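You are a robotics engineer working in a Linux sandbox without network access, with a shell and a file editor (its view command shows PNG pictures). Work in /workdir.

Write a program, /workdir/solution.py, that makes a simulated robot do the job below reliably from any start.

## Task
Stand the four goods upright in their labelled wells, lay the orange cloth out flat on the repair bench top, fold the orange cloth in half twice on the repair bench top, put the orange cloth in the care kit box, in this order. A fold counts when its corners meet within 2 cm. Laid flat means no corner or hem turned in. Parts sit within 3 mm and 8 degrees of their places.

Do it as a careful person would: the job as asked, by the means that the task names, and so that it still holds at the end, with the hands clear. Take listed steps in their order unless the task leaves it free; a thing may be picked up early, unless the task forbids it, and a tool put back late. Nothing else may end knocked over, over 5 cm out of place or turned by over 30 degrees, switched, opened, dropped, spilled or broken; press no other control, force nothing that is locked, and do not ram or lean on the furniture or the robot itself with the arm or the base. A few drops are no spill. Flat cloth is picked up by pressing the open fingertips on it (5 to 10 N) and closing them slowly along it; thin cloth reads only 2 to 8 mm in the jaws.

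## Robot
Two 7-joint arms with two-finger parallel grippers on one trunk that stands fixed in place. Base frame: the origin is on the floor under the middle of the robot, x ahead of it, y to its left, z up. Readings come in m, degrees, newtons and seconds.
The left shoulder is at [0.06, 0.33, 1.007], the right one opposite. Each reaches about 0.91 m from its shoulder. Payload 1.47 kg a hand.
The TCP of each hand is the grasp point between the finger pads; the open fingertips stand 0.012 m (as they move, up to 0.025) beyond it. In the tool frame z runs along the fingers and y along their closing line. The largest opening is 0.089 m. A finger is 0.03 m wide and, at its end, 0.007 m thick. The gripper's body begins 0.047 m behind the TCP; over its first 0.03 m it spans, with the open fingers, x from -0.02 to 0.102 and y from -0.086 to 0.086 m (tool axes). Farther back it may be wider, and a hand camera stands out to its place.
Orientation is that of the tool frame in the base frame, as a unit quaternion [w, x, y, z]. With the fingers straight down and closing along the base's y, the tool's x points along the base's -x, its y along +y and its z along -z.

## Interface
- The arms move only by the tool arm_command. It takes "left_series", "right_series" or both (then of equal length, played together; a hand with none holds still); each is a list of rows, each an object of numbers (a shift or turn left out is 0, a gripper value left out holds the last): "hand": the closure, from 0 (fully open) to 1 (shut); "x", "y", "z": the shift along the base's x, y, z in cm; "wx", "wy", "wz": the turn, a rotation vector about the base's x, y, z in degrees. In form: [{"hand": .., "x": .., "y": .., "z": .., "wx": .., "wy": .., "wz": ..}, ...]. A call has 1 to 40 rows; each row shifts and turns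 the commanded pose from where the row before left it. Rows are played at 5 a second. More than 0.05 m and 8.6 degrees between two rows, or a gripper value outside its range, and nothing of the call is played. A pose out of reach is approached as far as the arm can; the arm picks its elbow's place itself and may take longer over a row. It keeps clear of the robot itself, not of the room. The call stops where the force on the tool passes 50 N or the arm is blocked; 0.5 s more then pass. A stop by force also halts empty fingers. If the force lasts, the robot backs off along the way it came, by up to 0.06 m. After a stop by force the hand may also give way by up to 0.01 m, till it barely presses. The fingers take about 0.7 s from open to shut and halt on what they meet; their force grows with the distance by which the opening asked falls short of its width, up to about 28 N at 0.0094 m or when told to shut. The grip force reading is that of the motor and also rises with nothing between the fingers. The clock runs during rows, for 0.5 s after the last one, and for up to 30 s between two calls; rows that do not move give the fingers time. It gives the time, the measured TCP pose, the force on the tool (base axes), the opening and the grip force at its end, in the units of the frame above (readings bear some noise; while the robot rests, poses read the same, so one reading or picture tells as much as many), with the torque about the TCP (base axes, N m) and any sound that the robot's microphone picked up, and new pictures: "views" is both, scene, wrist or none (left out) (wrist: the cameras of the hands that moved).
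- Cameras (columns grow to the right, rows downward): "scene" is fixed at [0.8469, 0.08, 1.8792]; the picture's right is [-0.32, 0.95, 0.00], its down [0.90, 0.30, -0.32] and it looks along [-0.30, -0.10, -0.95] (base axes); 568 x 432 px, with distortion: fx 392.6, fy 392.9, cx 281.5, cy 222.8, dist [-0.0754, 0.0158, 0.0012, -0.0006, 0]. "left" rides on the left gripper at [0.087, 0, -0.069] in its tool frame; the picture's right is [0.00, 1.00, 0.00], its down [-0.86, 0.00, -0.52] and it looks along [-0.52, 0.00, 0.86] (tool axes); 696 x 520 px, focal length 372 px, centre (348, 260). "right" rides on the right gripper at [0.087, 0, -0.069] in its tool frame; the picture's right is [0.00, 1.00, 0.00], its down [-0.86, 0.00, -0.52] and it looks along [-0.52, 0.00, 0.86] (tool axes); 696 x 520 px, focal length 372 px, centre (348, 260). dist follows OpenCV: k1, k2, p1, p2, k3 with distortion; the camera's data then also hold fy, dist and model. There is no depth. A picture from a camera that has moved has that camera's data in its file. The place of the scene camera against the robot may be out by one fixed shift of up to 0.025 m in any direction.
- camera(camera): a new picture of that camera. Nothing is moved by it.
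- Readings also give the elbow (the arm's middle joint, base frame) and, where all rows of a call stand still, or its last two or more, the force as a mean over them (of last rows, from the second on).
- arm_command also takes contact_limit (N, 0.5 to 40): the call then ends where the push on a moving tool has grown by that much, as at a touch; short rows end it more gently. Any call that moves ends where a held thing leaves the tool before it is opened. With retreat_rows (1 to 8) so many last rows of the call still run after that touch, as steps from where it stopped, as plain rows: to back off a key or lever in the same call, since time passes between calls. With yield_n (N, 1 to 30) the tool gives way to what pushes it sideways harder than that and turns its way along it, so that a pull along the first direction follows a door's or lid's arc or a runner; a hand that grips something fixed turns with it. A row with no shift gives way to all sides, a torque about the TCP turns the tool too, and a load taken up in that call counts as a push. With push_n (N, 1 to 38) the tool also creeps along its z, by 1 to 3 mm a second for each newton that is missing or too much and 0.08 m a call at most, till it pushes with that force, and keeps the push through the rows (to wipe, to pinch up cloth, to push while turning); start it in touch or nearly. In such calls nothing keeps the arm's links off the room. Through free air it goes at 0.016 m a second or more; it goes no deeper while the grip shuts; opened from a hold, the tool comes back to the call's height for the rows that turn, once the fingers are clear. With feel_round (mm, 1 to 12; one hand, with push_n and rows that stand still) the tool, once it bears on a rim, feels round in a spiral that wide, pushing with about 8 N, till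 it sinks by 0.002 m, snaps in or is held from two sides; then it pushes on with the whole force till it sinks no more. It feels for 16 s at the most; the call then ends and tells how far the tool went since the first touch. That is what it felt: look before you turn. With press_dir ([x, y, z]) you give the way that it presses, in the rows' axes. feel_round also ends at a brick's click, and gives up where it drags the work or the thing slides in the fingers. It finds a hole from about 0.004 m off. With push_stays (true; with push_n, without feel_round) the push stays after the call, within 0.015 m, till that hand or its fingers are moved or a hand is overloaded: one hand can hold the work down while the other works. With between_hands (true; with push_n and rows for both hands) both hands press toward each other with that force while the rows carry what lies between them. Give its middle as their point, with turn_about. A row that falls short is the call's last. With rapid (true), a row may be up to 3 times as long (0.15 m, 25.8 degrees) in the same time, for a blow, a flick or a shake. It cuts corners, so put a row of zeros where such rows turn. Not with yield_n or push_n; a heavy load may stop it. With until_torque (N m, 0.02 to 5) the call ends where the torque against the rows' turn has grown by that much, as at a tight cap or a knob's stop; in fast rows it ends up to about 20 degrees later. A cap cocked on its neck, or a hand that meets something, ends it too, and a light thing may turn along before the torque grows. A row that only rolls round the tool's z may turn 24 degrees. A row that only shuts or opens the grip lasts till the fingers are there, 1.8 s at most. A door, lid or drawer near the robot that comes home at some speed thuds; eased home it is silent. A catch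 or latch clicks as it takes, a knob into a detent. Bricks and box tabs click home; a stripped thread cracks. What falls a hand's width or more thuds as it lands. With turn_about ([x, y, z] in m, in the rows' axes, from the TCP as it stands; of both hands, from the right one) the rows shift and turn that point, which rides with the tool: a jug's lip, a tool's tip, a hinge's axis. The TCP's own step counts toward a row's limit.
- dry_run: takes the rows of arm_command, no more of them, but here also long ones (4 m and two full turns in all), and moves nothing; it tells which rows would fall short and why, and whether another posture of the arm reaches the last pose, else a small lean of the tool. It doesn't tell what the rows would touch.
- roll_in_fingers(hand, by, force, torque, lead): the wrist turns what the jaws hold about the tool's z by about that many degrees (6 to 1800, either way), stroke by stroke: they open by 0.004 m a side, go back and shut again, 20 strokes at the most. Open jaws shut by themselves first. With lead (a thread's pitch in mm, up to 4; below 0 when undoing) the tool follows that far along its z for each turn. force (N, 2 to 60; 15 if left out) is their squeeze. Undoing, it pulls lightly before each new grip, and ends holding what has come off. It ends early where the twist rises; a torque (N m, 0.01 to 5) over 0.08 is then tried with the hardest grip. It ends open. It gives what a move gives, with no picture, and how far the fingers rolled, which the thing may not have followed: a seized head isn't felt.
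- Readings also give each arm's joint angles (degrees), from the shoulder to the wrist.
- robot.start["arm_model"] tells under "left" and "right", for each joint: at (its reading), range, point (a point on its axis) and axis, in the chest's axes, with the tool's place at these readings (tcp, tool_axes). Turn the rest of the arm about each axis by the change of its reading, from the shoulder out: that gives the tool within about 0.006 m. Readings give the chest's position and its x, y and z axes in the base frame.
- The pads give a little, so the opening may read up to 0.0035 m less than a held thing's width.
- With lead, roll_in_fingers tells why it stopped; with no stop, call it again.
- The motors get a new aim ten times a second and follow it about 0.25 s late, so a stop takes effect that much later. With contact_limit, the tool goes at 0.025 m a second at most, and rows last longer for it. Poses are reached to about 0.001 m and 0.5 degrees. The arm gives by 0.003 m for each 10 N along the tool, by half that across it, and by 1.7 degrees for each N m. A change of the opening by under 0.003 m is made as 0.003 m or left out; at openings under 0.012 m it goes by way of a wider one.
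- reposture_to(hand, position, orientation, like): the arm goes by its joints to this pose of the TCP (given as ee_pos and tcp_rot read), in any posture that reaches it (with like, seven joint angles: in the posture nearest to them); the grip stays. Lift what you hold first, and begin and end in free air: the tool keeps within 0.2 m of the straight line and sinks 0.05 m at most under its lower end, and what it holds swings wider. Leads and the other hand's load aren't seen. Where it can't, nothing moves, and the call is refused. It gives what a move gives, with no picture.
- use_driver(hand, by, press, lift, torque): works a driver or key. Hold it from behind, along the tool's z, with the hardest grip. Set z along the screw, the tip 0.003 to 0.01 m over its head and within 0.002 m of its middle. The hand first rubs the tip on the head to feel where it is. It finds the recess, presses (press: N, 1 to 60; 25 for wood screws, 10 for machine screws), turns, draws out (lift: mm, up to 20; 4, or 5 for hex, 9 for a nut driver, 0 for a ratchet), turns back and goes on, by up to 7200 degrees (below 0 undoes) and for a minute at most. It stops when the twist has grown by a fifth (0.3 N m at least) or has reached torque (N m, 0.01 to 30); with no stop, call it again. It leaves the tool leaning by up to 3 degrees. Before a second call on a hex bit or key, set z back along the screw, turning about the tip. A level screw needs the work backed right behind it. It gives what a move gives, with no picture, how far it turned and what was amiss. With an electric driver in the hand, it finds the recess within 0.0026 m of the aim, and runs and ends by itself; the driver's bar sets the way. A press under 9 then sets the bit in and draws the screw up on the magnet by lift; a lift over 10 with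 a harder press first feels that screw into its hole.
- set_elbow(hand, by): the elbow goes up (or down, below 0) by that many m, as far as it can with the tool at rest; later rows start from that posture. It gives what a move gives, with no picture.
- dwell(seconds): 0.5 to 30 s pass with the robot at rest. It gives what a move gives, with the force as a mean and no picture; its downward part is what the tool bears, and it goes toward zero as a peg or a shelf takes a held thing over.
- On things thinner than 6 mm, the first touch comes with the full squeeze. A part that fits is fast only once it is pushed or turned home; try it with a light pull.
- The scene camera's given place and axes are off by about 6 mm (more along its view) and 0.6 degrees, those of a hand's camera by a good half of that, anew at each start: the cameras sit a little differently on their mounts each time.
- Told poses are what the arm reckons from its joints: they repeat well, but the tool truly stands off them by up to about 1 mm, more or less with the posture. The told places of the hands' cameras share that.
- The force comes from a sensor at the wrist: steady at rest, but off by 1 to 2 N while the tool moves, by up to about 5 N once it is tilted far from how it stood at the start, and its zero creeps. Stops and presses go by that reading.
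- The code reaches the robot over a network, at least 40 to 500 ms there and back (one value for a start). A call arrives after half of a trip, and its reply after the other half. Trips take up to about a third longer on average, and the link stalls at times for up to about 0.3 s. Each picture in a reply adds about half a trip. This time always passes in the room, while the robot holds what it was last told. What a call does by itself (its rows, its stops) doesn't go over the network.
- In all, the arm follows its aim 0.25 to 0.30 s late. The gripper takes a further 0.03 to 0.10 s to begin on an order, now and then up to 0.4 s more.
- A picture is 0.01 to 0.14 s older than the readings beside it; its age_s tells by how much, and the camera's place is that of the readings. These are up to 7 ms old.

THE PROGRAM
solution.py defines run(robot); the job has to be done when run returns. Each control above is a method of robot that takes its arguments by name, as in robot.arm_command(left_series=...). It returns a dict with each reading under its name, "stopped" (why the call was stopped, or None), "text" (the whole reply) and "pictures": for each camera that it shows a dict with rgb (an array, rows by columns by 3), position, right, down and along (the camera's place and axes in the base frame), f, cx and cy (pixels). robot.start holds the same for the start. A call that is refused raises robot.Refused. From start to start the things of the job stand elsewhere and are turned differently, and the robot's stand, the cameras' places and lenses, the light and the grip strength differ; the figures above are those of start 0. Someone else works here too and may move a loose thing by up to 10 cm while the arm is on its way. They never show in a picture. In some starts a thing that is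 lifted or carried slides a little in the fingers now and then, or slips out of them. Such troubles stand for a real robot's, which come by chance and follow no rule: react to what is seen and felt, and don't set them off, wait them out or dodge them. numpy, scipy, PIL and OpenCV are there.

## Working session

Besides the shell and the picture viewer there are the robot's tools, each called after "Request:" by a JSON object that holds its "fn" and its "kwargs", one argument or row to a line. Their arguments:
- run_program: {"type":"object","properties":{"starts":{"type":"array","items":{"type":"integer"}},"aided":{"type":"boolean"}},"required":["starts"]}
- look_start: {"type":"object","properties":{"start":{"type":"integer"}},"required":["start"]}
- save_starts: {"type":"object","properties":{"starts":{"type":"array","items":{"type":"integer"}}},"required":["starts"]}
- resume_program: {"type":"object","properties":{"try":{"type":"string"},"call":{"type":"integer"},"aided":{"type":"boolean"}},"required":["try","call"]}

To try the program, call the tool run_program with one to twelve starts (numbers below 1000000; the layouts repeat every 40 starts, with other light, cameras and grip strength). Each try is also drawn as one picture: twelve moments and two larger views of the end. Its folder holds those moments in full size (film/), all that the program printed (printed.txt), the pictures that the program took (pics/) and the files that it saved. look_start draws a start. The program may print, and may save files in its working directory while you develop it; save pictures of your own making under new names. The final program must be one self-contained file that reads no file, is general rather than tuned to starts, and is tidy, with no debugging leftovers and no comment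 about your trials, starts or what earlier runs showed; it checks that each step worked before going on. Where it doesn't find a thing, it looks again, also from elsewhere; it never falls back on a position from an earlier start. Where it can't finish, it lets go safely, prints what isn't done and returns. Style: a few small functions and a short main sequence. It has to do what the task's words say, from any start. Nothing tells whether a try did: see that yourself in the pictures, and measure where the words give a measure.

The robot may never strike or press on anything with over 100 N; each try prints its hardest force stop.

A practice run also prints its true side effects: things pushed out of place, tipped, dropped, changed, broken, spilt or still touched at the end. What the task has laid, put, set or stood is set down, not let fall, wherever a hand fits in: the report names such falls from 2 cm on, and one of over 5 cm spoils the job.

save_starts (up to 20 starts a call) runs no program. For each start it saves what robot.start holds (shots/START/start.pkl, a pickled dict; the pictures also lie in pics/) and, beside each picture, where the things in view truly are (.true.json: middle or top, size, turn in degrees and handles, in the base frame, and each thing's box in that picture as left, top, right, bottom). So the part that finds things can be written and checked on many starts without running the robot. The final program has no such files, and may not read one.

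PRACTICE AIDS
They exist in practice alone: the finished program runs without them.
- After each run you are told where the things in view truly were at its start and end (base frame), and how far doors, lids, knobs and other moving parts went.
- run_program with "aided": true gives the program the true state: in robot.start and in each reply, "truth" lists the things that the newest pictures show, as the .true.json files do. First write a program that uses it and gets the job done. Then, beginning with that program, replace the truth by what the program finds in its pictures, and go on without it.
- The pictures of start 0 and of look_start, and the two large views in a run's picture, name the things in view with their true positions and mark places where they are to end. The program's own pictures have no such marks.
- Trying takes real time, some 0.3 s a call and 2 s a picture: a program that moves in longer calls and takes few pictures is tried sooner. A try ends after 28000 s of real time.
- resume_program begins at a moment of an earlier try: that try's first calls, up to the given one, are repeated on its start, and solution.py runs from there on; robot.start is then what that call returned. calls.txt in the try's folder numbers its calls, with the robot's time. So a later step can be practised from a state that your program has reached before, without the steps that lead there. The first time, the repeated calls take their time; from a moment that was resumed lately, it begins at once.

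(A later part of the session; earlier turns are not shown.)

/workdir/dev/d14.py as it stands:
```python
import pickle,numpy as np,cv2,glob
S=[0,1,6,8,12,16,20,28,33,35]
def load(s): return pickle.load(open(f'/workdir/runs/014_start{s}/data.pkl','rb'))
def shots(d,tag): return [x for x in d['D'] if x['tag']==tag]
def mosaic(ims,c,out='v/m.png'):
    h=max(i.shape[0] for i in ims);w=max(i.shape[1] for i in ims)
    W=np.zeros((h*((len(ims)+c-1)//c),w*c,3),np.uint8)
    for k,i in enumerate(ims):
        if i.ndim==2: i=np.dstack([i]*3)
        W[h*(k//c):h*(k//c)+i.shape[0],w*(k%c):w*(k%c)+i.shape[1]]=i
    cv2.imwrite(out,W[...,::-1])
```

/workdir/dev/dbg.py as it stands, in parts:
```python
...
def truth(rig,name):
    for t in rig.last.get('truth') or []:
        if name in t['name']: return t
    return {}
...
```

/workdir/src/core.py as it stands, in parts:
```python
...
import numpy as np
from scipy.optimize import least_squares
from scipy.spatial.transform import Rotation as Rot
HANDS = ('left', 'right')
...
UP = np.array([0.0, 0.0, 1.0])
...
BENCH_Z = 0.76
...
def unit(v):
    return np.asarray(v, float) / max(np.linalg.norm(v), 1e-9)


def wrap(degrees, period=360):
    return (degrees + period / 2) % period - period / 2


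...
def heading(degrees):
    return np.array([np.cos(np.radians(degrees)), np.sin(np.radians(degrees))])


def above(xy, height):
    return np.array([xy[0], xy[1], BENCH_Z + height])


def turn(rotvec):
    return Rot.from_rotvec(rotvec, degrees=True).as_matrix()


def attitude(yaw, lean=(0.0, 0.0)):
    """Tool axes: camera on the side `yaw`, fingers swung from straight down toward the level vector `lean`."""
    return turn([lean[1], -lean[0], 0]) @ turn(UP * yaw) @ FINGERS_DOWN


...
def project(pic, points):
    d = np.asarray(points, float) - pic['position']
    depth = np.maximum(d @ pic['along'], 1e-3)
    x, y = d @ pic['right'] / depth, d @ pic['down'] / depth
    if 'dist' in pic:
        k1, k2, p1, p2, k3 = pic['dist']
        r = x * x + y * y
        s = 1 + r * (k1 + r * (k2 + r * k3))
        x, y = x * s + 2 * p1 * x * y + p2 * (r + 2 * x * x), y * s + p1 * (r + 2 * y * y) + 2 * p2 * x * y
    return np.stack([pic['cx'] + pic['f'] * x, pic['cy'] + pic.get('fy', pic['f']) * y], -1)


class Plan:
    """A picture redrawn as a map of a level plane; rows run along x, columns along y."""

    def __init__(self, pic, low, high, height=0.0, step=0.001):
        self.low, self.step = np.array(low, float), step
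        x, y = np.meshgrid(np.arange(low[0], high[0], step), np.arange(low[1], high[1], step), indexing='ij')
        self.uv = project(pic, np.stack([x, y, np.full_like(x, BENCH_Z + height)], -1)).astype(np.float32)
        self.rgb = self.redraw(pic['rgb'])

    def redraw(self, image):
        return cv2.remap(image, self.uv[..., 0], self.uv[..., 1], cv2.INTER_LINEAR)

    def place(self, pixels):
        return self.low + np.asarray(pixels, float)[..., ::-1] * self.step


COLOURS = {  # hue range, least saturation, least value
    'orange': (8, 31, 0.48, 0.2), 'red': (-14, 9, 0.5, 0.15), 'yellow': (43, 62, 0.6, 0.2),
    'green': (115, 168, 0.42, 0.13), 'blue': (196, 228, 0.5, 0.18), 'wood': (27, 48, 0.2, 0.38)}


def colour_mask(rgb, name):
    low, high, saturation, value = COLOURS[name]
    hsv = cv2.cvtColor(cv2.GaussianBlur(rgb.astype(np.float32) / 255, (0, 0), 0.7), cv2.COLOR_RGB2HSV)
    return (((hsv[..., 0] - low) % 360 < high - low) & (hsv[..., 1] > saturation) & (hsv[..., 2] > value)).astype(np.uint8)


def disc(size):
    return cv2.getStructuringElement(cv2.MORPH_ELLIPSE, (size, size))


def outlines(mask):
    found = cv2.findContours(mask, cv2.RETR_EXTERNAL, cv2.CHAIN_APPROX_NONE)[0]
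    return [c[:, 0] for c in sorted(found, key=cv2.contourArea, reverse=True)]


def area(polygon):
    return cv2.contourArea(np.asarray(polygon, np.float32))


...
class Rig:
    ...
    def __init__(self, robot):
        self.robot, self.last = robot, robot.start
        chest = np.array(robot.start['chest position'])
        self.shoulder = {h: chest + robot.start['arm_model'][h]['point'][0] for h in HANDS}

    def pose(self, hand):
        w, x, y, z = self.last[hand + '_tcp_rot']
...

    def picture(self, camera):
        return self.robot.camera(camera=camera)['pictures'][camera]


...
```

View /workdir/v/m.png

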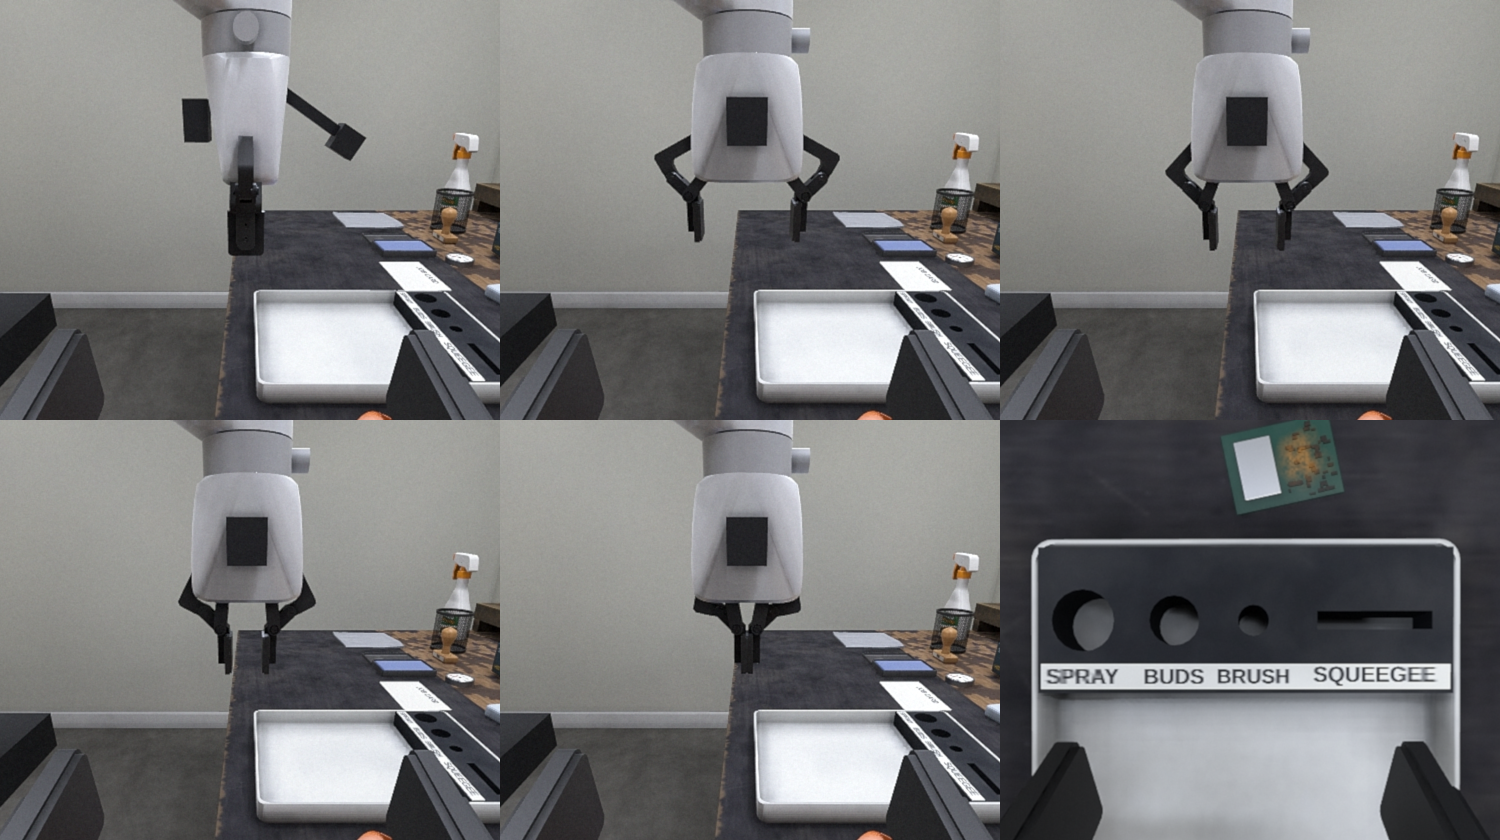

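```bash
cd /workdir && python - <<'E'
import sys; sys.path.insert(0,'dev')
from d14 import *
exec(open('src/core.py').read())
def rect(pic,o,u,v,ur,vr,step):
    a,b=np.meshgrid(np.arange(*ur,step),np.arange(*vr,step)[::-1])
    uv=project(pic,o+a[...,None]*u+b[...,None]*v).astype(np.float32)
    im=cv2.remap(pic['rgb'],uv[...,0],uv[...,1],cv2.INTER_CUBIC)
    im=(255*(im/255.)**0.6).astype(np.uint8)
    for t in np.arange(np.ceil(vr[0]*100),vr[1]*100):
        r=int(im.shape[0]-1-(t/100-vr[0])/step); cv2.line(im,(0,r),(14,r),(255,0,0),1); cv2.putText(im,'%d'%t,(14,r+4),0,0.4,(255,0,0))
        for s in np.arange(np.ceil(ur[0]*100),ur[1]*100): cv2.circle(im,(int((s/100-ur[0])/step),r),1,(255,0,0) if s else (0,255,0))
    return im
d=load(0); sd=shots(d,'side')
ims=[rect(x['pic'],x['pose']['left'][0],np.array([1.,0,0]),UP,(-0.09,0.11 if k==0 else 0.09),(-0.04,0.12),0.00045) for k,x in enumerate(sd) if k!=2]
for n in ('spray','tube','brush','squee'):
    row=[]
    for s,k in ((0,0),(16,1)):
        d=load(s); x=shots(d,n)[k]; t=[t for t in d['T0'] if n in t['name']][0]
        o=np.r_[t['centre'][:2],t['foot_top_z'][0]]
        u=unit(np.cross(o-x['pic']['position'],UP)) if n!='squee' else np.r_[heading(t['yaw']),0]
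        row.append(rect(x['pic'],o,u,UP,(-0.035,0.035),(-0.012,0.11),0.00033))
    ims.append(np.hstack(row))
for s,n in ((1,'spray'),(33,'tube'),(16,'squee'),(6,'tube')):
    ims.append(shots(load(s),n)[0]['pic']['rgb'][:360,:440])
mosaic(ims,4)
E
```

```text
(no output)
```

View /workdir/v/m.png

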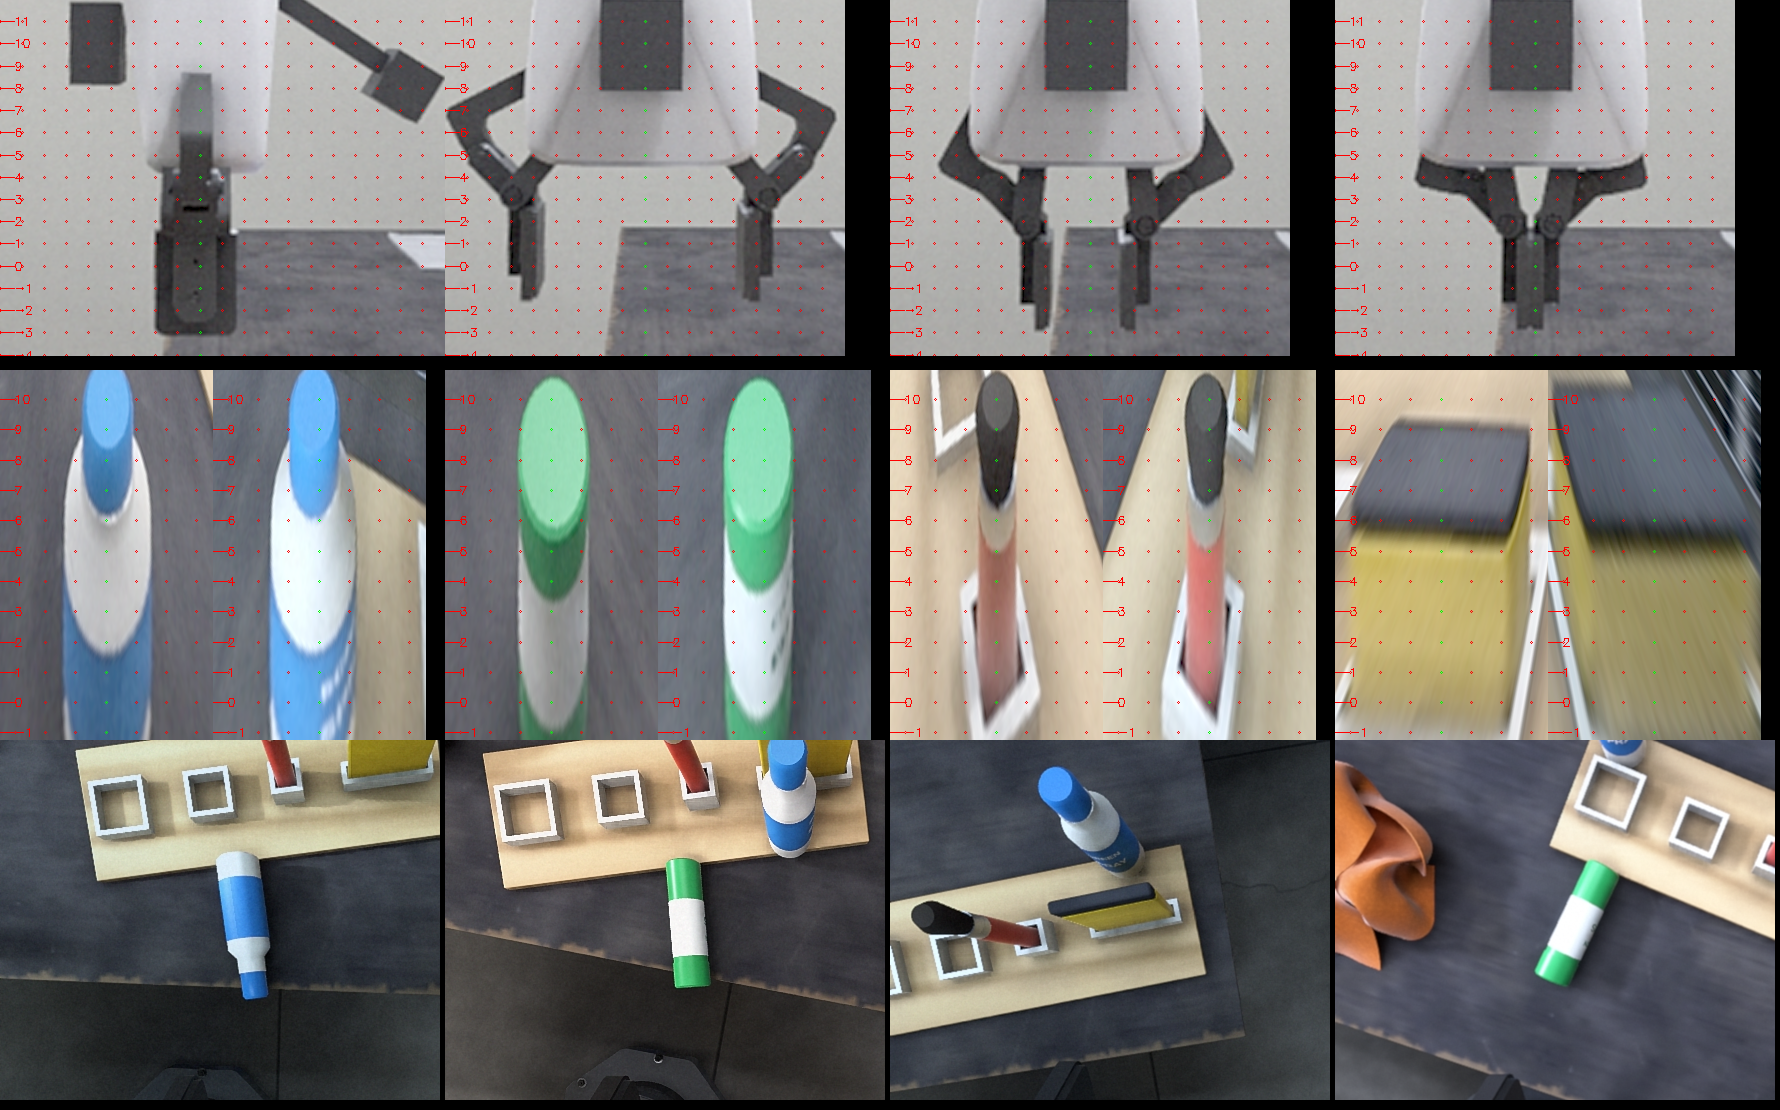

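```bash
cd /workdir && python - <<'E'
import sys; sys.path.insert(0,'dev')
from d14 import *
exec(open('src/core.py').read())
def rect(pic,o,u,v,ur,vr,step):
    a,b=np.meshgrid(np.arange(*ur,step),np.arange(*vr,step)[::-1])
    uv=project(pic,o+a[...,None]*u+b[...,None]*v).astype(np.float32)
    im=cv2.remap(pic['rgb'],uv[...,0],uv[...,1],cv2.INTER_CUBIC)
    for t in np.arange(np.ceil(vr[0]*100),vr[1]*100):
        r=int(im.shape[0]-1-(t/100-vr[0])/step); cv2.line(im,(0,r),(54,r),(255,0,0),1); cv2.putText(im,'%d'%t,(4,r-2),0,0.4,(255,255,0))
    return im
ims=[]
for s,n in ((1,'spray'),(35,'spray'),(33,'tube'),(6,'tube'),(28,'tube')):
    d=load(s); x=shots(d,n)[0]; t=[t for t in d['T0'] if n in t['name']][0]; print(t)
    v=np.r_[heading(t['yaw']-90),0]
    ims.append(rect(x['pic'],np.array(t['centre']),np.cross(v,UP),v,(-0.028,0.028),(-0.06,0.06),0.00025))
row=np.hstack(ims)
d=load(0)
f=[shots(load(s),t)[0]['pic']['rgb'][280:] for s,t in ((0,'fmid'),(1,'fmid'),(6,'fshut'),(8,'fopen'))]
mosaic([row,np.vstack([np.hstack(f[:2]),np.hstack(f[2:])])],1)
E
```

```text
{'name': 'screen spray', 'centre': [0.511, -0.315, 0.774], 'size': [0.028, 0.028, 0.096], 'yaw': -81.0, 'tilt': 90, 'foot_top_z': [0.757, 0.791]}
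{'name': 'screen spray', 'centre': [0.78, -0.459, 0.774], 'size': [0.028, 0.028, 0.096], 'yaw': 62.0, 'tilt': 90, 'foot_top_z': [0.754, 0.793]}
{'name': 'green tube of cotton buds', 'centre': [0.502, -0.242, 0.771], 'size': [0.023, 0.023, 0.082], 'yaw': -75.0, 'tilt': 89, 'foot_top_z': [0.755, 0.788]}
{'name': 'green tube of cotton buds', 'centre': [0.591, -0.147, 0.771], 'size': [0.023, 0.023, 0.082], 'yaw': -97.0, 'tilt': 89, 'foot_top_z': [0.755, 0.788]}
{'name': 'green tube of cotton buds', 'centre': [0.747, -0.215, 0.771], 'size': [0.023, 0.023, 0.082], 'yaw': 62.0, 'tilt': 89, 'foot_top_z': [0.759, 0.784]}
```

View /workdir/v/m.png

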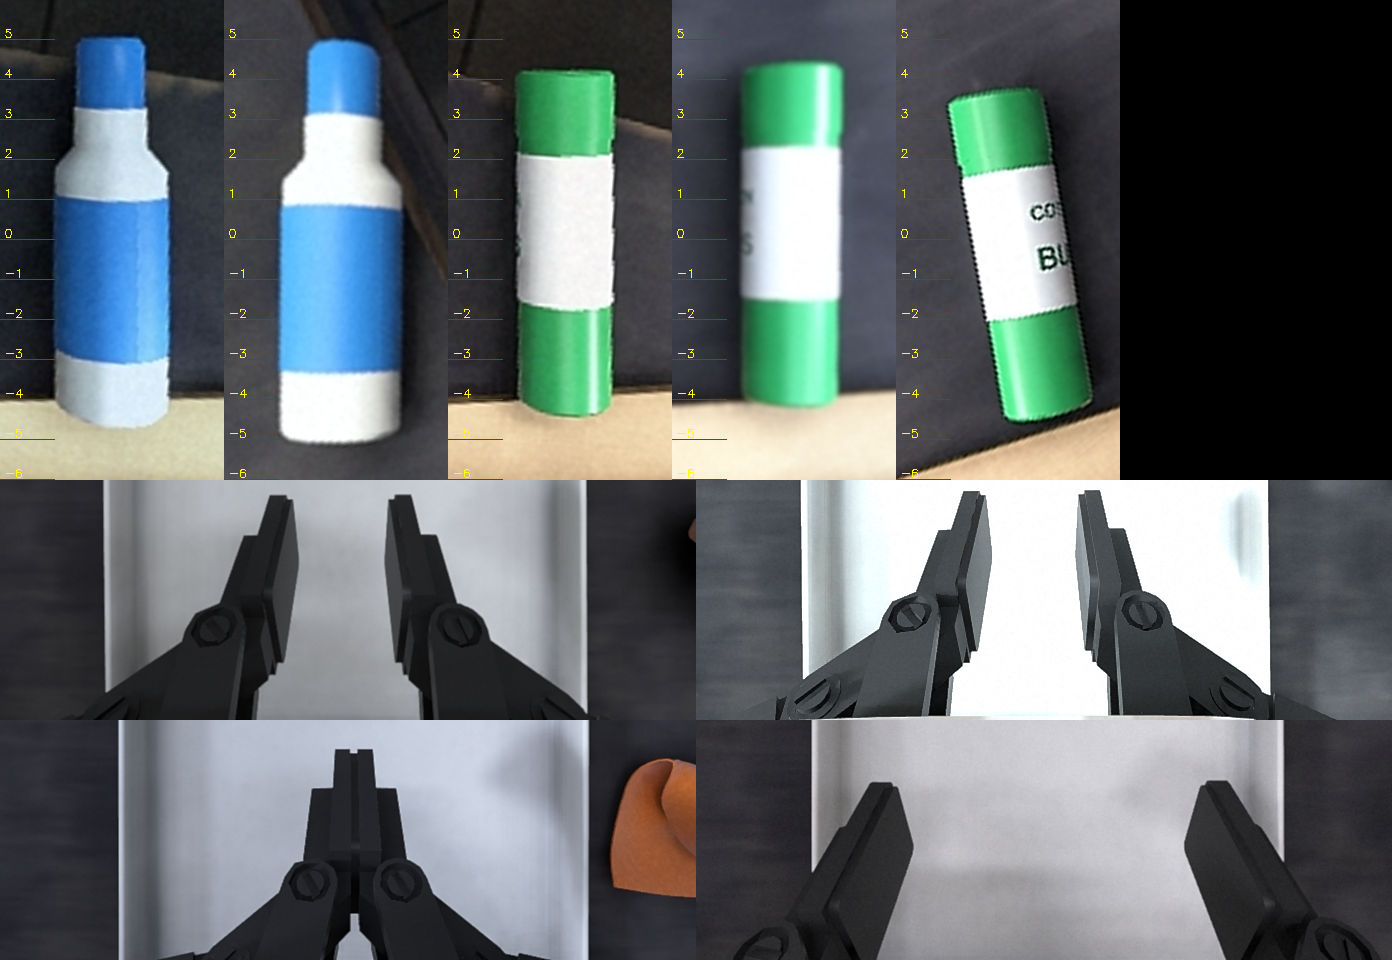

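```bash
cd /workdir
python - <<'E'
import sys; sys.path.insert(0,'dev')
from d14 import *
exec(open('src/core.py').read())
np.set_printoptions(precision=1,suppress=True,linewidth=200)
def tips(pic):
    g=cv2.resize(pic['rgb'].mean(2).astype(np.float32),None,fx=4,fy=4)
    mid=g.shape[1]//2
    white=np.median(g[4*260:4*280,mid-600:mid+600])
    out=[]
    for cols in (slice(mid-800,mid),slice(mid,mid+800)):
        dark=g[4*250:,cols]<0.6*white
        r=np.argmax(dark.sum(1)>30)
        c=np.flatnonzero(dark[r+12]).mean()
        out.append([(c+cols.start+0.5)/4-0.5,(r+1000)/4-0.5])
    return np.array(out)
A=[]
for s in S:
    d=load(s); row=[]
    for t in ('fopen','fmid'):
        x=shots(d,t)[0]; p=x['pic']; uv=tips(p)
        pos,ax=x['pose']['left']; o=x['opening']['left']
        z=np.sqrt(.055**2-(o/2-.009)**2)-.03
        pr=project(p,pos+np.array([[0.015,k*(o/2+0.0035),z] for k in(-1,1)])@ax.T)
        row+=list((uv-pr).ravel())
    print(s,p['f'],p['cx'],p['cy'],np.array(row),1000*(np.array(p['position'])-pos)@ax, list(p.keys()) if s==0 else '')
    A.append(row)
print(np.mean(A,0))
# colours
for n,z,r in (('spray',0.036,0.014),('tube',0.012,0.011),('tube',0.072,0.011),('tube',0.082,0),('spray',0.096,0),('brush',0.045,0.006),('squee',0.04,0.0)):
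    H=[]
    for s in S:
        d=load(s); t=[t for t in d['T0'] if n in t['name']][0]
        if t['tilt']>10: continue
        for x in shots(d,n):
            o=np.r_[t['centre'][:2],t['foot_top_z'][0]+z]; o[:2]+=r*unit((x['pic']['position']-o)[:2])
            u,v=np.round(project(x['pic'],o)).astype(int)
            hsv=cv2.cvtColor(cv2.GaussianBlur(x['pic']['rgb'].astype(np.float32)/255,(0,0),0.7),cv2.COLOR_RGB2HSV)[v-3:v+4,u-3:u+4].reshape(-1,3)
            h=np.median(np.c_[wrap(hsv[:,0]-120)+120,hsv[:,1:]*100],0); H.append(h)
    print(n,z,np.percentile(H,[0,15,50,100],axis=0).T.tolist().__repr__()[:0],np.percentile(H,[0,15,50,100],axis=0).T.ravel())
E
```

```text
0 371.9 348.0 260.0 [-17.3  -7.1  -0.9  -8.3 -13.2  -6.6  -3.9  -7.1] [ 87.2  -0.3 -69.5] ['position', 'right', 'down', 'along', 'f', 'cx', 'cy', 'age_s', 'rgb']
1 371.9 348.0 260.0 [-14.1  -8.5 -13.3 -11.  -16.   -8.2 -10.5  -9.2] [ 86.4  -0.2 -69.6] 
6 371.9 348.0 260.0 [ -29.9  -76.1    7.1    8.7 -136.5  -49.3    8.7    9. ] [ 86.5   0.2 -69.8] 
8 371.9 348.0 260.0 [ 1.6 13.9  7.6 12.7  1.1 12.8  7.5 12.4] [ 87.    0.2 -69.6] 
12 371.9 348.0 260.0 [-12.8  -4.9 -19.4  -2.9 -37.1  -2.9  26.8  -2.7] [ 86.8   0.1 -69.7] 
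16 371.9 348.0 260.0 [-29.8 -77.4  11.8   7.4 -40.6   6.9  10.4   6.9] [ 86.8   0.2 -69.8] 
20 371.9 348.0 260.0 [-32.9 -23.9   5.9  -3.7 -42.8  -3.3   5.3  -3.3] [ 87.3  -0.4 -69.9] 
28 371.9 348.0 260.0 [ -29.6  -75.    -2.5    3.7 -136.   -50.9    0.7    1.6] [ 86.6  -0.4 -69.5] 
33 371.9 348.0 260.0 [-11.7 -10.4   9.5 -10.1  -6.8  -9.4   5.   -9.3] [ 87.3  -0.  -69.4] 
35 371.9 348.0 260.0 [-14.1   8.3  -7.7   6.6 -10.8   7.6  20.6   6.7] [ 86.7   0.3 -69.9] 
[-19.1 -26.1  -0.2   0.3 -43.9 -10.3   7.1   0.5]
spray 0.036  [210.  211.  213.7 216.9  50.2  59.4  69.   72.6  30.5  37.3  50.5  98.8]
tube 0.012  [ 84.   97.3 136.1 185.6  14.1  16.1  43.8  70.4  12.   23.1  32.6  89.5]
tube 0.072  [108.3 117.  139.1 148.6  29.9  45.1  63.4  70.9  23.2  29.8  42.8  80. ]
tube 0.082  [133.6 138.2 144.3 150.6  39.7  46.1  54.4  65.1  58.   72.8  76.2  94.2]
spray 0.096  [206.5 207.2 210.  213.7  34.4  51.   60.7  75.   90.3  93.8  98.5  99.9]
brush 0.045  [ 1.2  5.   7.9 14.8 35.  49.5 58.4 70.9 44.2 49.2 55.3 96.6]
squee 0.04  [ 42.3  45.5  52.1 250.2  11.5  14.1  39.9  70.4  17.8  28.3  41.8  76.5]
```

```bash
cd /workdir && python - <<'E'
import sys; sys.path.insert(0,'dev')
from d14 import *
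exec(open('src/core.py').read())
COLOURS.update({'red':(-14,16,0.38,0.15),'yellow':(44,66,0.5,0.15),'green':(112,170,0.33,0.13),'blue':(196,226,0.45,0.25)})
ims=[]
for n,c in (('spray','blue'),('tube','green'),('brush','red'),('squee','yellow')):
  for s in S:
    d=load(s); t=[t for t in d['T0'] if n in t['name']][0]; x=shots(d,n)[s%2]
    u,v=np.round(project(x['pic'],t['centre'])).astype(int)
    im=x['pic']['rgb'].copy(); m=colour_mask(im,c); cv2.drawContours(im,cv2.findContours(m,cv2.RETR_LIST,cv2.CHAIN_APPROX_NONE)[0],-1,(255,0,255),1)
    ims.append(im[max(v-90,0):v+90,u-90:u+90])
mosaic(ims,10)
E
```

```text
(no output)
```

View /workdir/v/m.png

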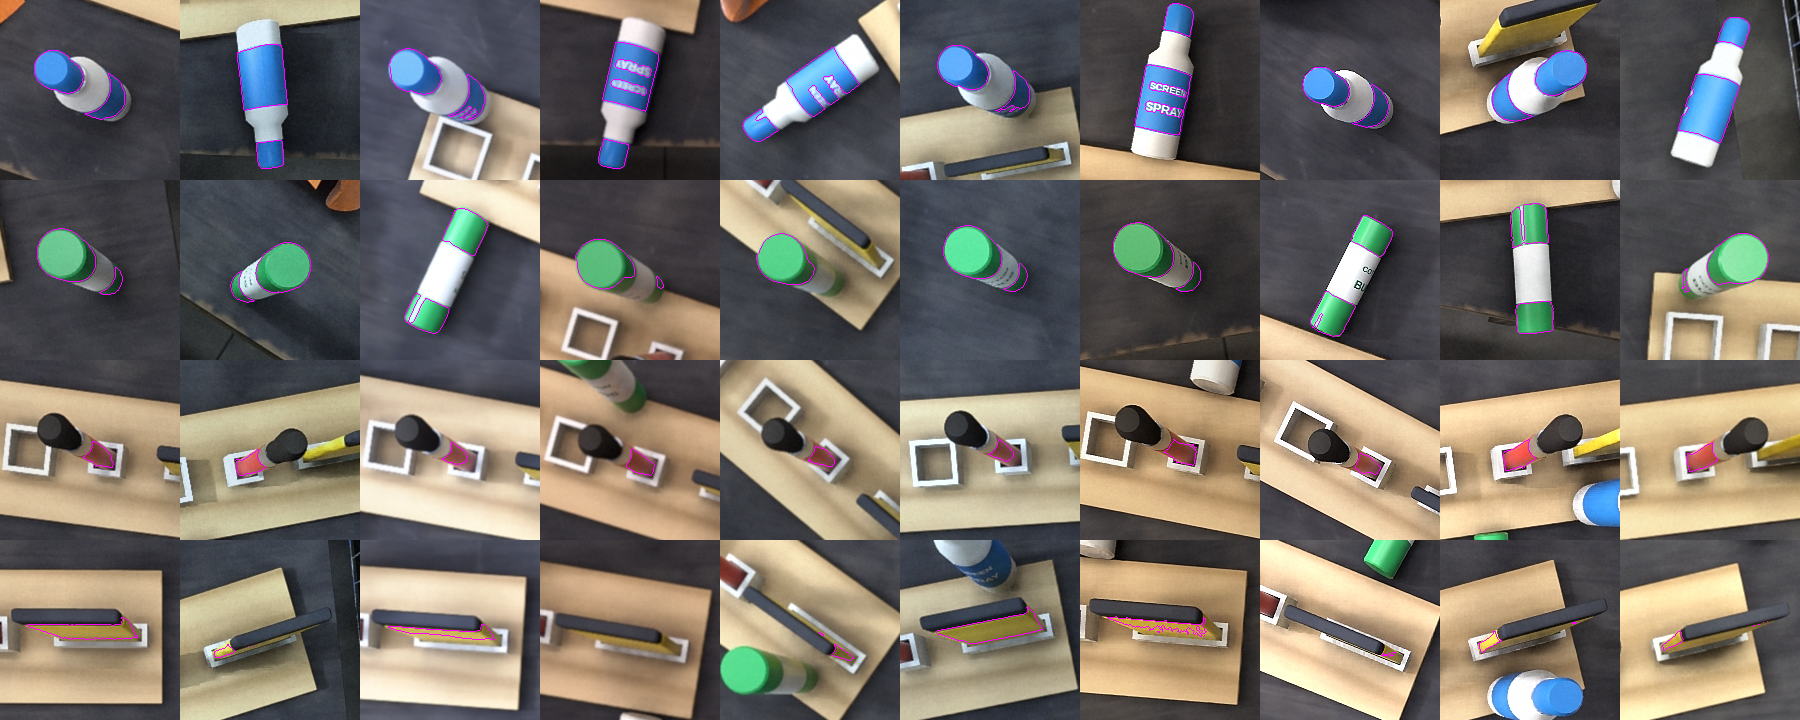

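```bash
cd /workdir && python - <<'E'
import sys; sys.path.insert(0,'dev')
from d14 import *
exec(open('src/core.py').read())
np.set_printoptions(precision=2,suppress=True,linewidth=200)
from scipy.ndimage import map_coordinates
from scipy.optimize import minimize
def tipz(o): return np.sqrt(.055**2-(o/2-.009)**2)-.03
def tips(p,pr):
    out=[]
    for u,v in np.round(pr).astype(int):
        g=cv2.resize(p['rgb'][v-30:v+30,u-32:u+32].mean(2).astype(np.float32),None,fx=4,fy=4)
        dark=g<(np.percentile(g,70)+np.percentile(g,3))/2
        r=np.argmax(dark.sum(1)>30); out.append([u-32+(np.flatnonzero(dark[r+12]).mean()+.5)/4-.5,v-30+r/4-.5])
    return np.array(out)
for s in S:
    d=load(s); row=[]
    x=shots(d,'boxhigh')[0]; by=[t for t in d['T0'] if 'kit' in t['name']][0]['top'][1]
    w=Plan(x['pic'],(0.6,by-0.05),(0.68,by+0.05)).rgb.reshape(-1,3).mean(0)
    ms=[]
    for x in (shots(d,'boxhigh')[0],shots(d,'wells')[0],shots(d,'lsurvey')[0]):
        m=Plan(x['pic'],(0.5,-0.4),(0.85,0.5),0,0.005).rgb.reshape(-1,3).astype(float); m=m[m.min(1)>15]; m=m[m.max(1)<np.median(m.max(1))]; ms+=list(np.median(m/m[:,1:2],0)[::2])
    for t in ('fopen','fmid'):
        x=shots(d,t)[0]; p=x['pic']; pos,ax=x['pose']['left']; o=x['opening']['left']
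        pr=project(p,pos+np.array([[0.015,k*(o/2+0.0035),tipz(o)] for k in(-1,1)])@ax.T)
        row+=list((tips(p,pr)-pr).ravel())
    print(s,(w/w[1])[::2],int(w[1]),np.array(ms),np.round(row,1))
E
```

```text
0 [0.98 1.02] 221 [1.   1.11 1.   1.1  1.   1.11] [-17.3  -6.8  -0.9  -8.1 -13.2  -6.6  -3.9  -7.1]
1 [1. 1.] 254 [0.96 1.09 0.95 1.08 0.96 1.09] [-14.   -8.5 -13.2 -11.  -16.   -8.2 -10.5  -9.2]
6 [0.97 1.05] 221 [0.98 1.18 0.97 1.17 0.97 1.17] [-0.2  9.2  7.1  9.   3.2  8.7  8.7  8.8]
8 [1.   1.02] 229 [1.04 1.11 1.02 1.1  1.04 1.1 ] [ 2.4 14.1  7.5 12.7  1.1 12.8  7.5 12.4]
12 [1.   0.98] 248 [1.02 1.06 1.   1.05 1.02 1.05] [ -7.2  -4.4 -19.4  -2.9 -10.   -2.9  -8.7  -2.7]
16 [1.   1.01] 242 [1.03 1.09 1.02 1.08 1.03 1.09] [-0.6  7.6 11.9  7.4  1.2  6.9 10.4  6.9]
20 [1.03 0.98] 245 [1.08 1.04 1.07 1.04 1.08 1.04] [-6.2 -2.7  5.9 -3.4 -4.1 -3.3  5.2 -3.5]
28 [0.99 1.01] 228 [1.02 1.1  1.   1.09 1.   1.1 ] [ 0.6  1.3 -2.3  3.9 -2.   0.4  0.7  1.6]
33 [0.99 1.  ] 249 [1.   1.07 1.   1.07 1.   1.08] [-11.8  -9.9   9.7  -9.9  -6.8  -9.4   5.   -9.3]
35 [0.99 0.98] 205 [1.02 1.04 1.   1.02 1.02 1.03] [-14.1   8.5  -7.6   6.6 -10.9   7.6  -4.4   6.7]
```

```bash
cd /workdir && python - <<'E'
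import re
s=open('src/core.py').read()
s=s.replace('''def attitude(yaw''','''def fingertip(opening):
    """How far the fingertips stand beyond the TCP."""
    return np.sqrt(0.055 ** 2 - (opening / 2 - 0.009) ** 2) - 0.03


def climb(score, start, steps, halvings):
    """Coordinate search for the highest score; returns it with its parameters."""
    best, place = score(start), np.array(start, float)
    for size in 0.5 ** np.arange(halvings + 1):
        before = -np.inf
        while best > before:
            before = best
            for step in size * np.r_[steps, -steps]:
                while (value := score(place + step)) > best:
                    best, place = value, place + step
    return best, place


def attitude(yaw''',1)
a=s.index("COLOURS = {"); b=s.index("def disc(")
s=s[:a]+'''COLOURS = {  # hue range, least saturation, least value
    'orange': (8, 31, 0.5, 0.2), 'red': (-14, 14, 0.4, 0.15), 'yellow': (43, 66, 0.52, 0.15),
    'green': (100, 170, 0.3, 0.13), 'blue': (196, 226, 0.42, 0.22), 'wood': (30, 52, 0.15, 0.38)}


def balanced(pic):
    """The picture without its colour cast, judged by the dark grey of the bench top."""
    seen = Plan(pic, (0.5, -0.6), (0.85, 0.7), step=0.005).rgb.reshape(-1, 3).astype(float)
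    seen = seen[seen.min(1) > 15]
    if len(seen) < 500:
        return pic['rgb']
    grey = seen[seen.max(1) <= np.percentile(seen.max(1), 30)]
    gain = np.clip([1.015, 1, 1.09] / np.median(grey / grey[:, 1:2], 0), 0.88, 1.12)
    return np.clip(pic['rgb'] * gain, 0, 255).astype(np.uint8)


def colour_mask(rgb, name):
    low, high, saturation, value = COLOURS[name]
    hsv = cv2.cvtColor(cv2.GaussianBlur(rgb.astype(np.float32) / 255, (0, 0), 0.7), cv2.COLOR_RGB2HSV)
    return (((hsv[..., 0] - low) % 360 < high - low) & (hsv[..., 1] > saturation) & (hsv[..., 2] > value)).astype(np.uint8)


'''+s[b:]
s=s.replace('''        return self.robot.camera(camera=camera)['pictures'][camera]
''','''        pic = dict(self.robot.camera(camera=hand)['pictures'][hand])
        return remounted(dict(pic, rgb=balanced(pic)), self.mount[hand])
''').replace("def picture(self, camera)","def picture(self, hand)")
s=s.replace('''['point'][0] for h in HANDS}
''','''['point'][0] for h in HANDS}
        self.mount = {h: np.zeros(4) for h in HANDS}
''')
s=s.replace('''class Plan:''','''def remounted(pic, error):
    """The picture with its camera shifted along its own axes and rolled about its view."""
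    axes = np.array([pic['right'], pic['down'], pic['along']]).T
    right, down, _ = (axes @ turn(UP * error[3])).T
    return dict(pic, position=pic['position'] + axes @ error[:3], right=right, down=down)


class Plan:''')
open('src/core.py','w').write(s)
E
cat > src/see.py <<'E'
# ---------------------------------------------------------------- seeing the box

BOX = np.array([0.14, 0.103])   # half its length and width
RIM = 0.026                     # height of its walls and of the foam with the wells
FLOOR = 0.004


def in_box(box, local):
    """From the axes of a box at (x, y, yaw) to the base's."""
    return box[:2] + np.asarray(local) @ turn(UP * box[2])[:2, :2].T


def box_edges(gap):
    """Points on the light and on the dark side of the walls and of the label strip, in the box's axes."""
    edges = [((-0.14, -0.09), (-0.14, 0.09), (1, 0)), ((0.14, -0.09), (0.14, 0.09), (-1, 0)),
             ((-0.13, 0.103), (0.13, 0.103), (0, -1)), ((-0.13, -0.103), (0.13, -0.103), (0, 1)),
             ((0.136, -0.09), (0.136, 0.09), (1, 0)), ((0.079, -0.09), (0.079, 0.09), (-1, 0)),
             ((0.083, 0.099), (0.13, 0.099), (0, 1)), ((0.083, -0.099), (0.13, -0.099), (0, -1))]
    return [np.concatenate([np.linspace(a, b, 30) + side * np.array(way) for a, b, way in edges])
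            for side in (min(gap, 0.0015), -gap)]


def find_box(pic):
    """The box's (x, y, yaw), or None."""
    plan = Plan(pic, (0.35, -0.15), (1.0, 0.75), RIM, 0.003)
    light = np.minimum(plan.rgb.min(2), 170).astype(np.float32)
    grid = np.stack(np.meshgrid(*[0.003 * np.arange(-62, 63)] * 2, indexing='ij'), -1)
    guesses = []
    for yaw in range(-60, 61, 3):
        x, y = np.moveaxis(grid @ turn(UP * yaw)[:2, :2], -1, 0)
        inside = np.minimum(BOX[0] - abs(x), BOX[1] - abs(y))
        pattern = np.where((inside > 0) & ((x < 0.079) | (inside < 0.005)), 1.0, 0.0)
        pattern = (pattern - cv2.GaussianBlur(pattern, (0, 0), 3)).astype(np.float32)
        _, value, _, corner = cv2.minMaxLoc(cv2.matchTemplate(light, pattern, cv2.TM_CCORR))
        guesses.append((value, *plan.place(np.add(corner, 62)), yaw))
    box, grey = max(guesses)[1:], pic['rgb'].min(2).astype(np.float32)
    for gap in (0.004, 0.001):
        points = np.array(box_edges(gap))

        def contrast(box):
            uv = project(pic, np.insert(in_box(box, points), 2, BENCH_Z + RIM, -1))
            return -np.nan_to_num(np.diff(map_coordinates(grey, [uv[..., 1], uv[..., 0]], order=1, cval=np.nan), axis=0))
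        box = climb(lambda b: contrast(b).mean(), box, np.diag([gap, gap, 400 * gap]), 3)[1]
    sharp = (contrast(box).reshape(8, 30) > 20).mean(1)
    log('box', box, np.round(sharp, 1))  #D
    return box if min(sharp[4:6]) > 0.25 and max(sharp[6:]) > 0.4 else None


def calibrate(rig, hand, pic):
    """Works out how the camera sits on its mount from a picture of the fingertips against a light ground."""
    position, axes = rig.pose(hand)
    tips = position + [axes @ (0.015, side * (rig.opening(hand) / 2 + 0.0035), fingertip(rig.opening(hand))) for side in (-1, 1)]
    seen = []
    for u, v in project(pic, tips).astype(int) - 32:
        grey = cv2.resize(pic['rgb'][v:v + 64, u:u + 64].mean(2), None, fx=4, fy=4)
        dark = outlines((grey < np.percentile(grey, [3, 70]).mean()).astype(np.uint8))[0]
        top = dark[:, 1].min()
        seen.append([u - 0.375 + dark[dark[:, 1] == top + 12, 0].mean() / 4, v - 0.3 + top / 4])
    error = least_squares(lambda e: (project(remounted(pic, e), tips) - seen).ravel(), np.zeros(4), x_scale=[1, 1, 1, 500]).x
    log('mount', hand, error)  #D
    if np.abs(error * [1, 1, 1, 0.006]).max() < 0.012:
        rig.mount[hand] = rig.mount[hand] + error


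# ---------------------------------------------------------------- seeing the goods

class Good:
    """A stack of bands (top, half thickness, half width, in its colour or not) along its own z, foot at 0."""

    def __init__(self, name, colour, bands, grip, well):
        self.name, self.colour, self.grip, self.well = name, colour, grip, np.array([0.1, well])
        self.length, self.round = bands[-1][0], bands[0][1] == bands[0][2]
        self.half = np.array(next(b[1:3] for b in bands if b[0] > grip))
        self.coloured = [b[3] for b in bands]
        ring = np.clip(heading(np.arange(0, 360, 22.5)).T * (1 if self.round else 1.5), -1, 1)
        self.rings = np.array([np.concatenate([np.insert(ring * b[1:3], 2, z, 1) for z in (low, b[0])])
                               for low, b in zip([0] + [b[0] for b in bands], bands)])
        self.pose = None    # foot and axes, as last seen

    def middle(self):
        return self.pose[0] + self.pose[1][:, 2] * self.length / 2

    def surface(self):
        return self.pose[0] + np.linspace(*np.split(self.rings[:, ::2], 2, 1), 6).reshape(-1, 3) @ self.pose[1].T


def the_goods():
    return [Good('spray', 'blue', [(0.016, 0.014, 0.014, 0), (0.056, 0.014, 0.014, 1), (0.065, 0.014, 0.014, 0),
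                                   (0.08, 0.009, 0.009, 0), (0.096, 0.0085, 0.0085, 1)], 0.05, 0.0755),
            Good('tube', 'green', [(0.026, 0.011, 0.011, 1), (0.062, 0.011, 0.011, 0), (0.082, 0.0115, 0.0115, 1)], 0.056, 0.031),
            Good('brush', 'red', [(0.064, 0.0063, 0.0063, 1), (0.098, 0.007, 0.007, 0)], 0.05, -0.007),
            Good('squeegee', 'yellow', [(0.063, 0.0025, 0.026, 1), (0.072, 0.0035, 0.0265, 0)], 0.052, -0.065)]


def likeness(good, views, pose):
    """How well the coloured bands of the good in this pose cover that colour in the pictures, from 0 to 1."""
    points, common, either = pose[0] + good.rings @ pose[1].T, 0, 1
    for pic, mask in views:
        drawn, uv = np.zeros_like(mask), (16 * project(pic, points)).astype(np.int32)
        level = (pic['position'] - pose[0]) @ pose[1][:, 2]
        for k in np.argsort(-abs(good.rings[..., 2].mean(1) - level)):
            cv2.fillConvexPoly(drawn, cv2.convexHull(uv[k]), 255 * good.coloured[k], cv2.LINE_AA, 4)
        common, either = common + cv2.sumElems(cv2.min(drawn, mask))[0], either + cv2.sumElems(cv2.max(drawn, mask))[0]
    return common / either


def cut_out(pic, mask, point):
    size = int(0.085 * pic['f'] / max((point - pic['position']) @ pic['along'], 0.1))
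    u, v = np.maximum(project(pic, point).astype(int) - size, 0)
    return dict(pic, cx=pic['cx'] - u, cy=pic['cy'] - v), mask[v:v + 2 * size, u:u + 2 * size].copy()


def fit_good(good, views, seed):
    """The best (likeness, pose) near the point `seed`; plain standing or lying is preferred to a slant."""
    sight = np.mean([unit(seed - pic['position']) for pic, _ in views], 0)
    steps = np.diag([0.008, 0.008, 0, 16, 10, 10])
    steps[2, :3] = 0.008 * sight

    def pose(p, pitch):
        axes = turn(UP * p[3]) @ turn([p[5], p[4], 0]) @ turn([0, pitch, 0])
        return p[:3] - axes[:, 2] * good.length / 2, axes

    def search(start, pitch, free, halvings):
        return (*climb(lambda p: likeness(good, views, pose(p, pitch)) - 0.004 * np.hypot(*p[4:]) - 2 * abs(p[2] - start[2]),
                       start, steps[free], halvings), pitch)
    tries = []
    for pitch, yaw in [(0, y) for y in ([0] if good.round else [0, 60, -60])] + [(90, y) for y in range(0, 360, 60)]:
        height = BENCH_Z + (good.half[0] if pitch else good.length / 2 + 0.002)
        start = seed + sight * (height - seed[2]) / sight[2]
        tries.append(search(np.r_[start, yaw, 0, 0], pitch, [0, 1, 3] if pitch or not good.round else [0, 1], 1))
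    tries = [search(p, pitch, [0, 1, 2, 4] + ([3, 5] if not good.round else [3] if pitch else [5]), 4)
             for _, p, pitch in sorted(tries, key=lambda t: -t[0])[:3]]
    value, p, pitch = max(tries, key=lambda t: t[0])
    p[4:] *= np.hypot(*p[4:]) > 6
    return value, pose(p, pitch)


def find_good(good, pics):
    """The good's pose from pictures taken from different sides, or None."""
    masks = [255 * cv2.morphologyEx(colour_mask(p['rgb'], good.colour), cv2.MORPH_CLOSE, disc(5)) for p in pics]
    heights, layers = (0.01, 0.025, 0.04, 0.055, 0.07), []
    for height in heights:
        plans = [Plan(p, (0.44, -0.7), (0.87, 0.7), height, 0.003) for p in pics]
        shared = np.min([plan.redraw(m) for plan, m in zip(plans, masks)], 0) / 255.0
        layers.append(cv2.GaussianBlur(shared, (0, 0), 3) - cv2.GaussianBlur(shared, (0, 0), 15))
    strength, fits = np.max(layers, 0), [(0.5, None)]
    while strength.max() > 0.1 and len(fits) < 4 and fits[-1][0] < 0.65:
        _, _, _, peak = cv2.minMaxLoc(strength)
        seed = above(plans[0].place(peak), heights[np.argmax([layer[peak[::-1]] for layer in layers])])
        fits.append(fit_good(good, [cut_out(p, m, seed) for p, m in zip(pics, masks)], seed))
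        cv2.circle(strength, peak, 18, 0, -1)
    good.score = max([f[0] for f in fits[1:]], default=0)  #D
    return max(fits, key=lambda f: f[0])[1]
E
sed -i 's/^from scipy.optimize import least_squares/from scipy.ndimage import map_coordinates\nfrom scipy.optimize import least_squares/' src/core.py
cat > dev/off.py <<'E'
import sys,time; sys.path.insert(0,'dev')
from d14 import *
exec(open('src/core.py').read()); exec(open('src/see.py').read())
np.set_printoptions(precision=1,suppress=True,linewidth=200)
def log(*a): pass
class FR:
    def __init__(s): s.mount={h:np.zeros(4) for h in HANDS}
    def pose(s,h): return s.x['pose'][h]
    def opening(s,h): return s.x['opening'][h]
    def pic(s,x): s.x=x; return remounted(dict(x['pic'],rgb=balanced(x['pic'])),s.mount[x['hand']])
E
python - <<'E'
exec(open('dev/off.py').read())
acc=[]
for s in S:
    d=load(s); r=FR(); calibrate(r,'left',r.pic(shots(d,'fopen')[0]))
    by=[t for t in d['T0'] if 'kit' in t['name']][0]['top'][1]
    o=[]
    t=time.time()
    for tag in ('boxhigh','wells','wells2','wells3'):
        p=r.pic(shots(d,tag)[0]); b=find_box(p); o.append(None if b is None else (b-[0.65,by,0])*[1000,1000,1])
        if tag=='wells':
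            x,y=np.meshgrid(np.arange(0.055,0.15,0.0002),np.arange(-0.11,0.11,0.0002),indexing='ij')
            uv=project(p,np.insert(in_box(b,np.stack([x,y],-1)),2,BENCH_Z+RIM,-1)).astype(np.float32)
            acc.append(cv2.remap(p['rgb'],uv[...,0],uv[...,1],cv2.INTER_CUBIC))
    print(s,r.mount['left']*[1000,1000,1000,1],*o,round(time.time()-t,1))
m=np.mean(acc,0); np.save('v/box.npy',m)
im=(255*(m/255)**0.5).astype(np.uint8)
px=lambda x,y:(int((y+0.11)/0.0002),int((x-0.055)/0.0002))
for y,dd in ((0.0755,29.5),(0.031,23.4),(-0.007,14)): cv2.circle(im,px(0.1,y),int(dd*2.5),(255,0,0),1)
cv2.rectangle(im,px(0.096,-0.065-0.02725),px(0.104,-0.065+0.02725),(255,0,0),1)
for q in box_edges(0)[0]: cv2.circle(im,px(*q),1,(0,255,0))
mosaic([im],1)
E
```

```text
0 [2.6 3.  5.  0.3] [ 1.1 -2.5 -0.1] [ 1.  -1.4 -0.1] [ 1.5 -1.4 -0.1] [ 0.9  0.1 -0.5] 0.6Traceback (most recent call last):
  File "<stdin>", line 12, in <module>
  File "<string>", line 10, in in_box
TypeError: 'NoneType' object is not subscriptable
```

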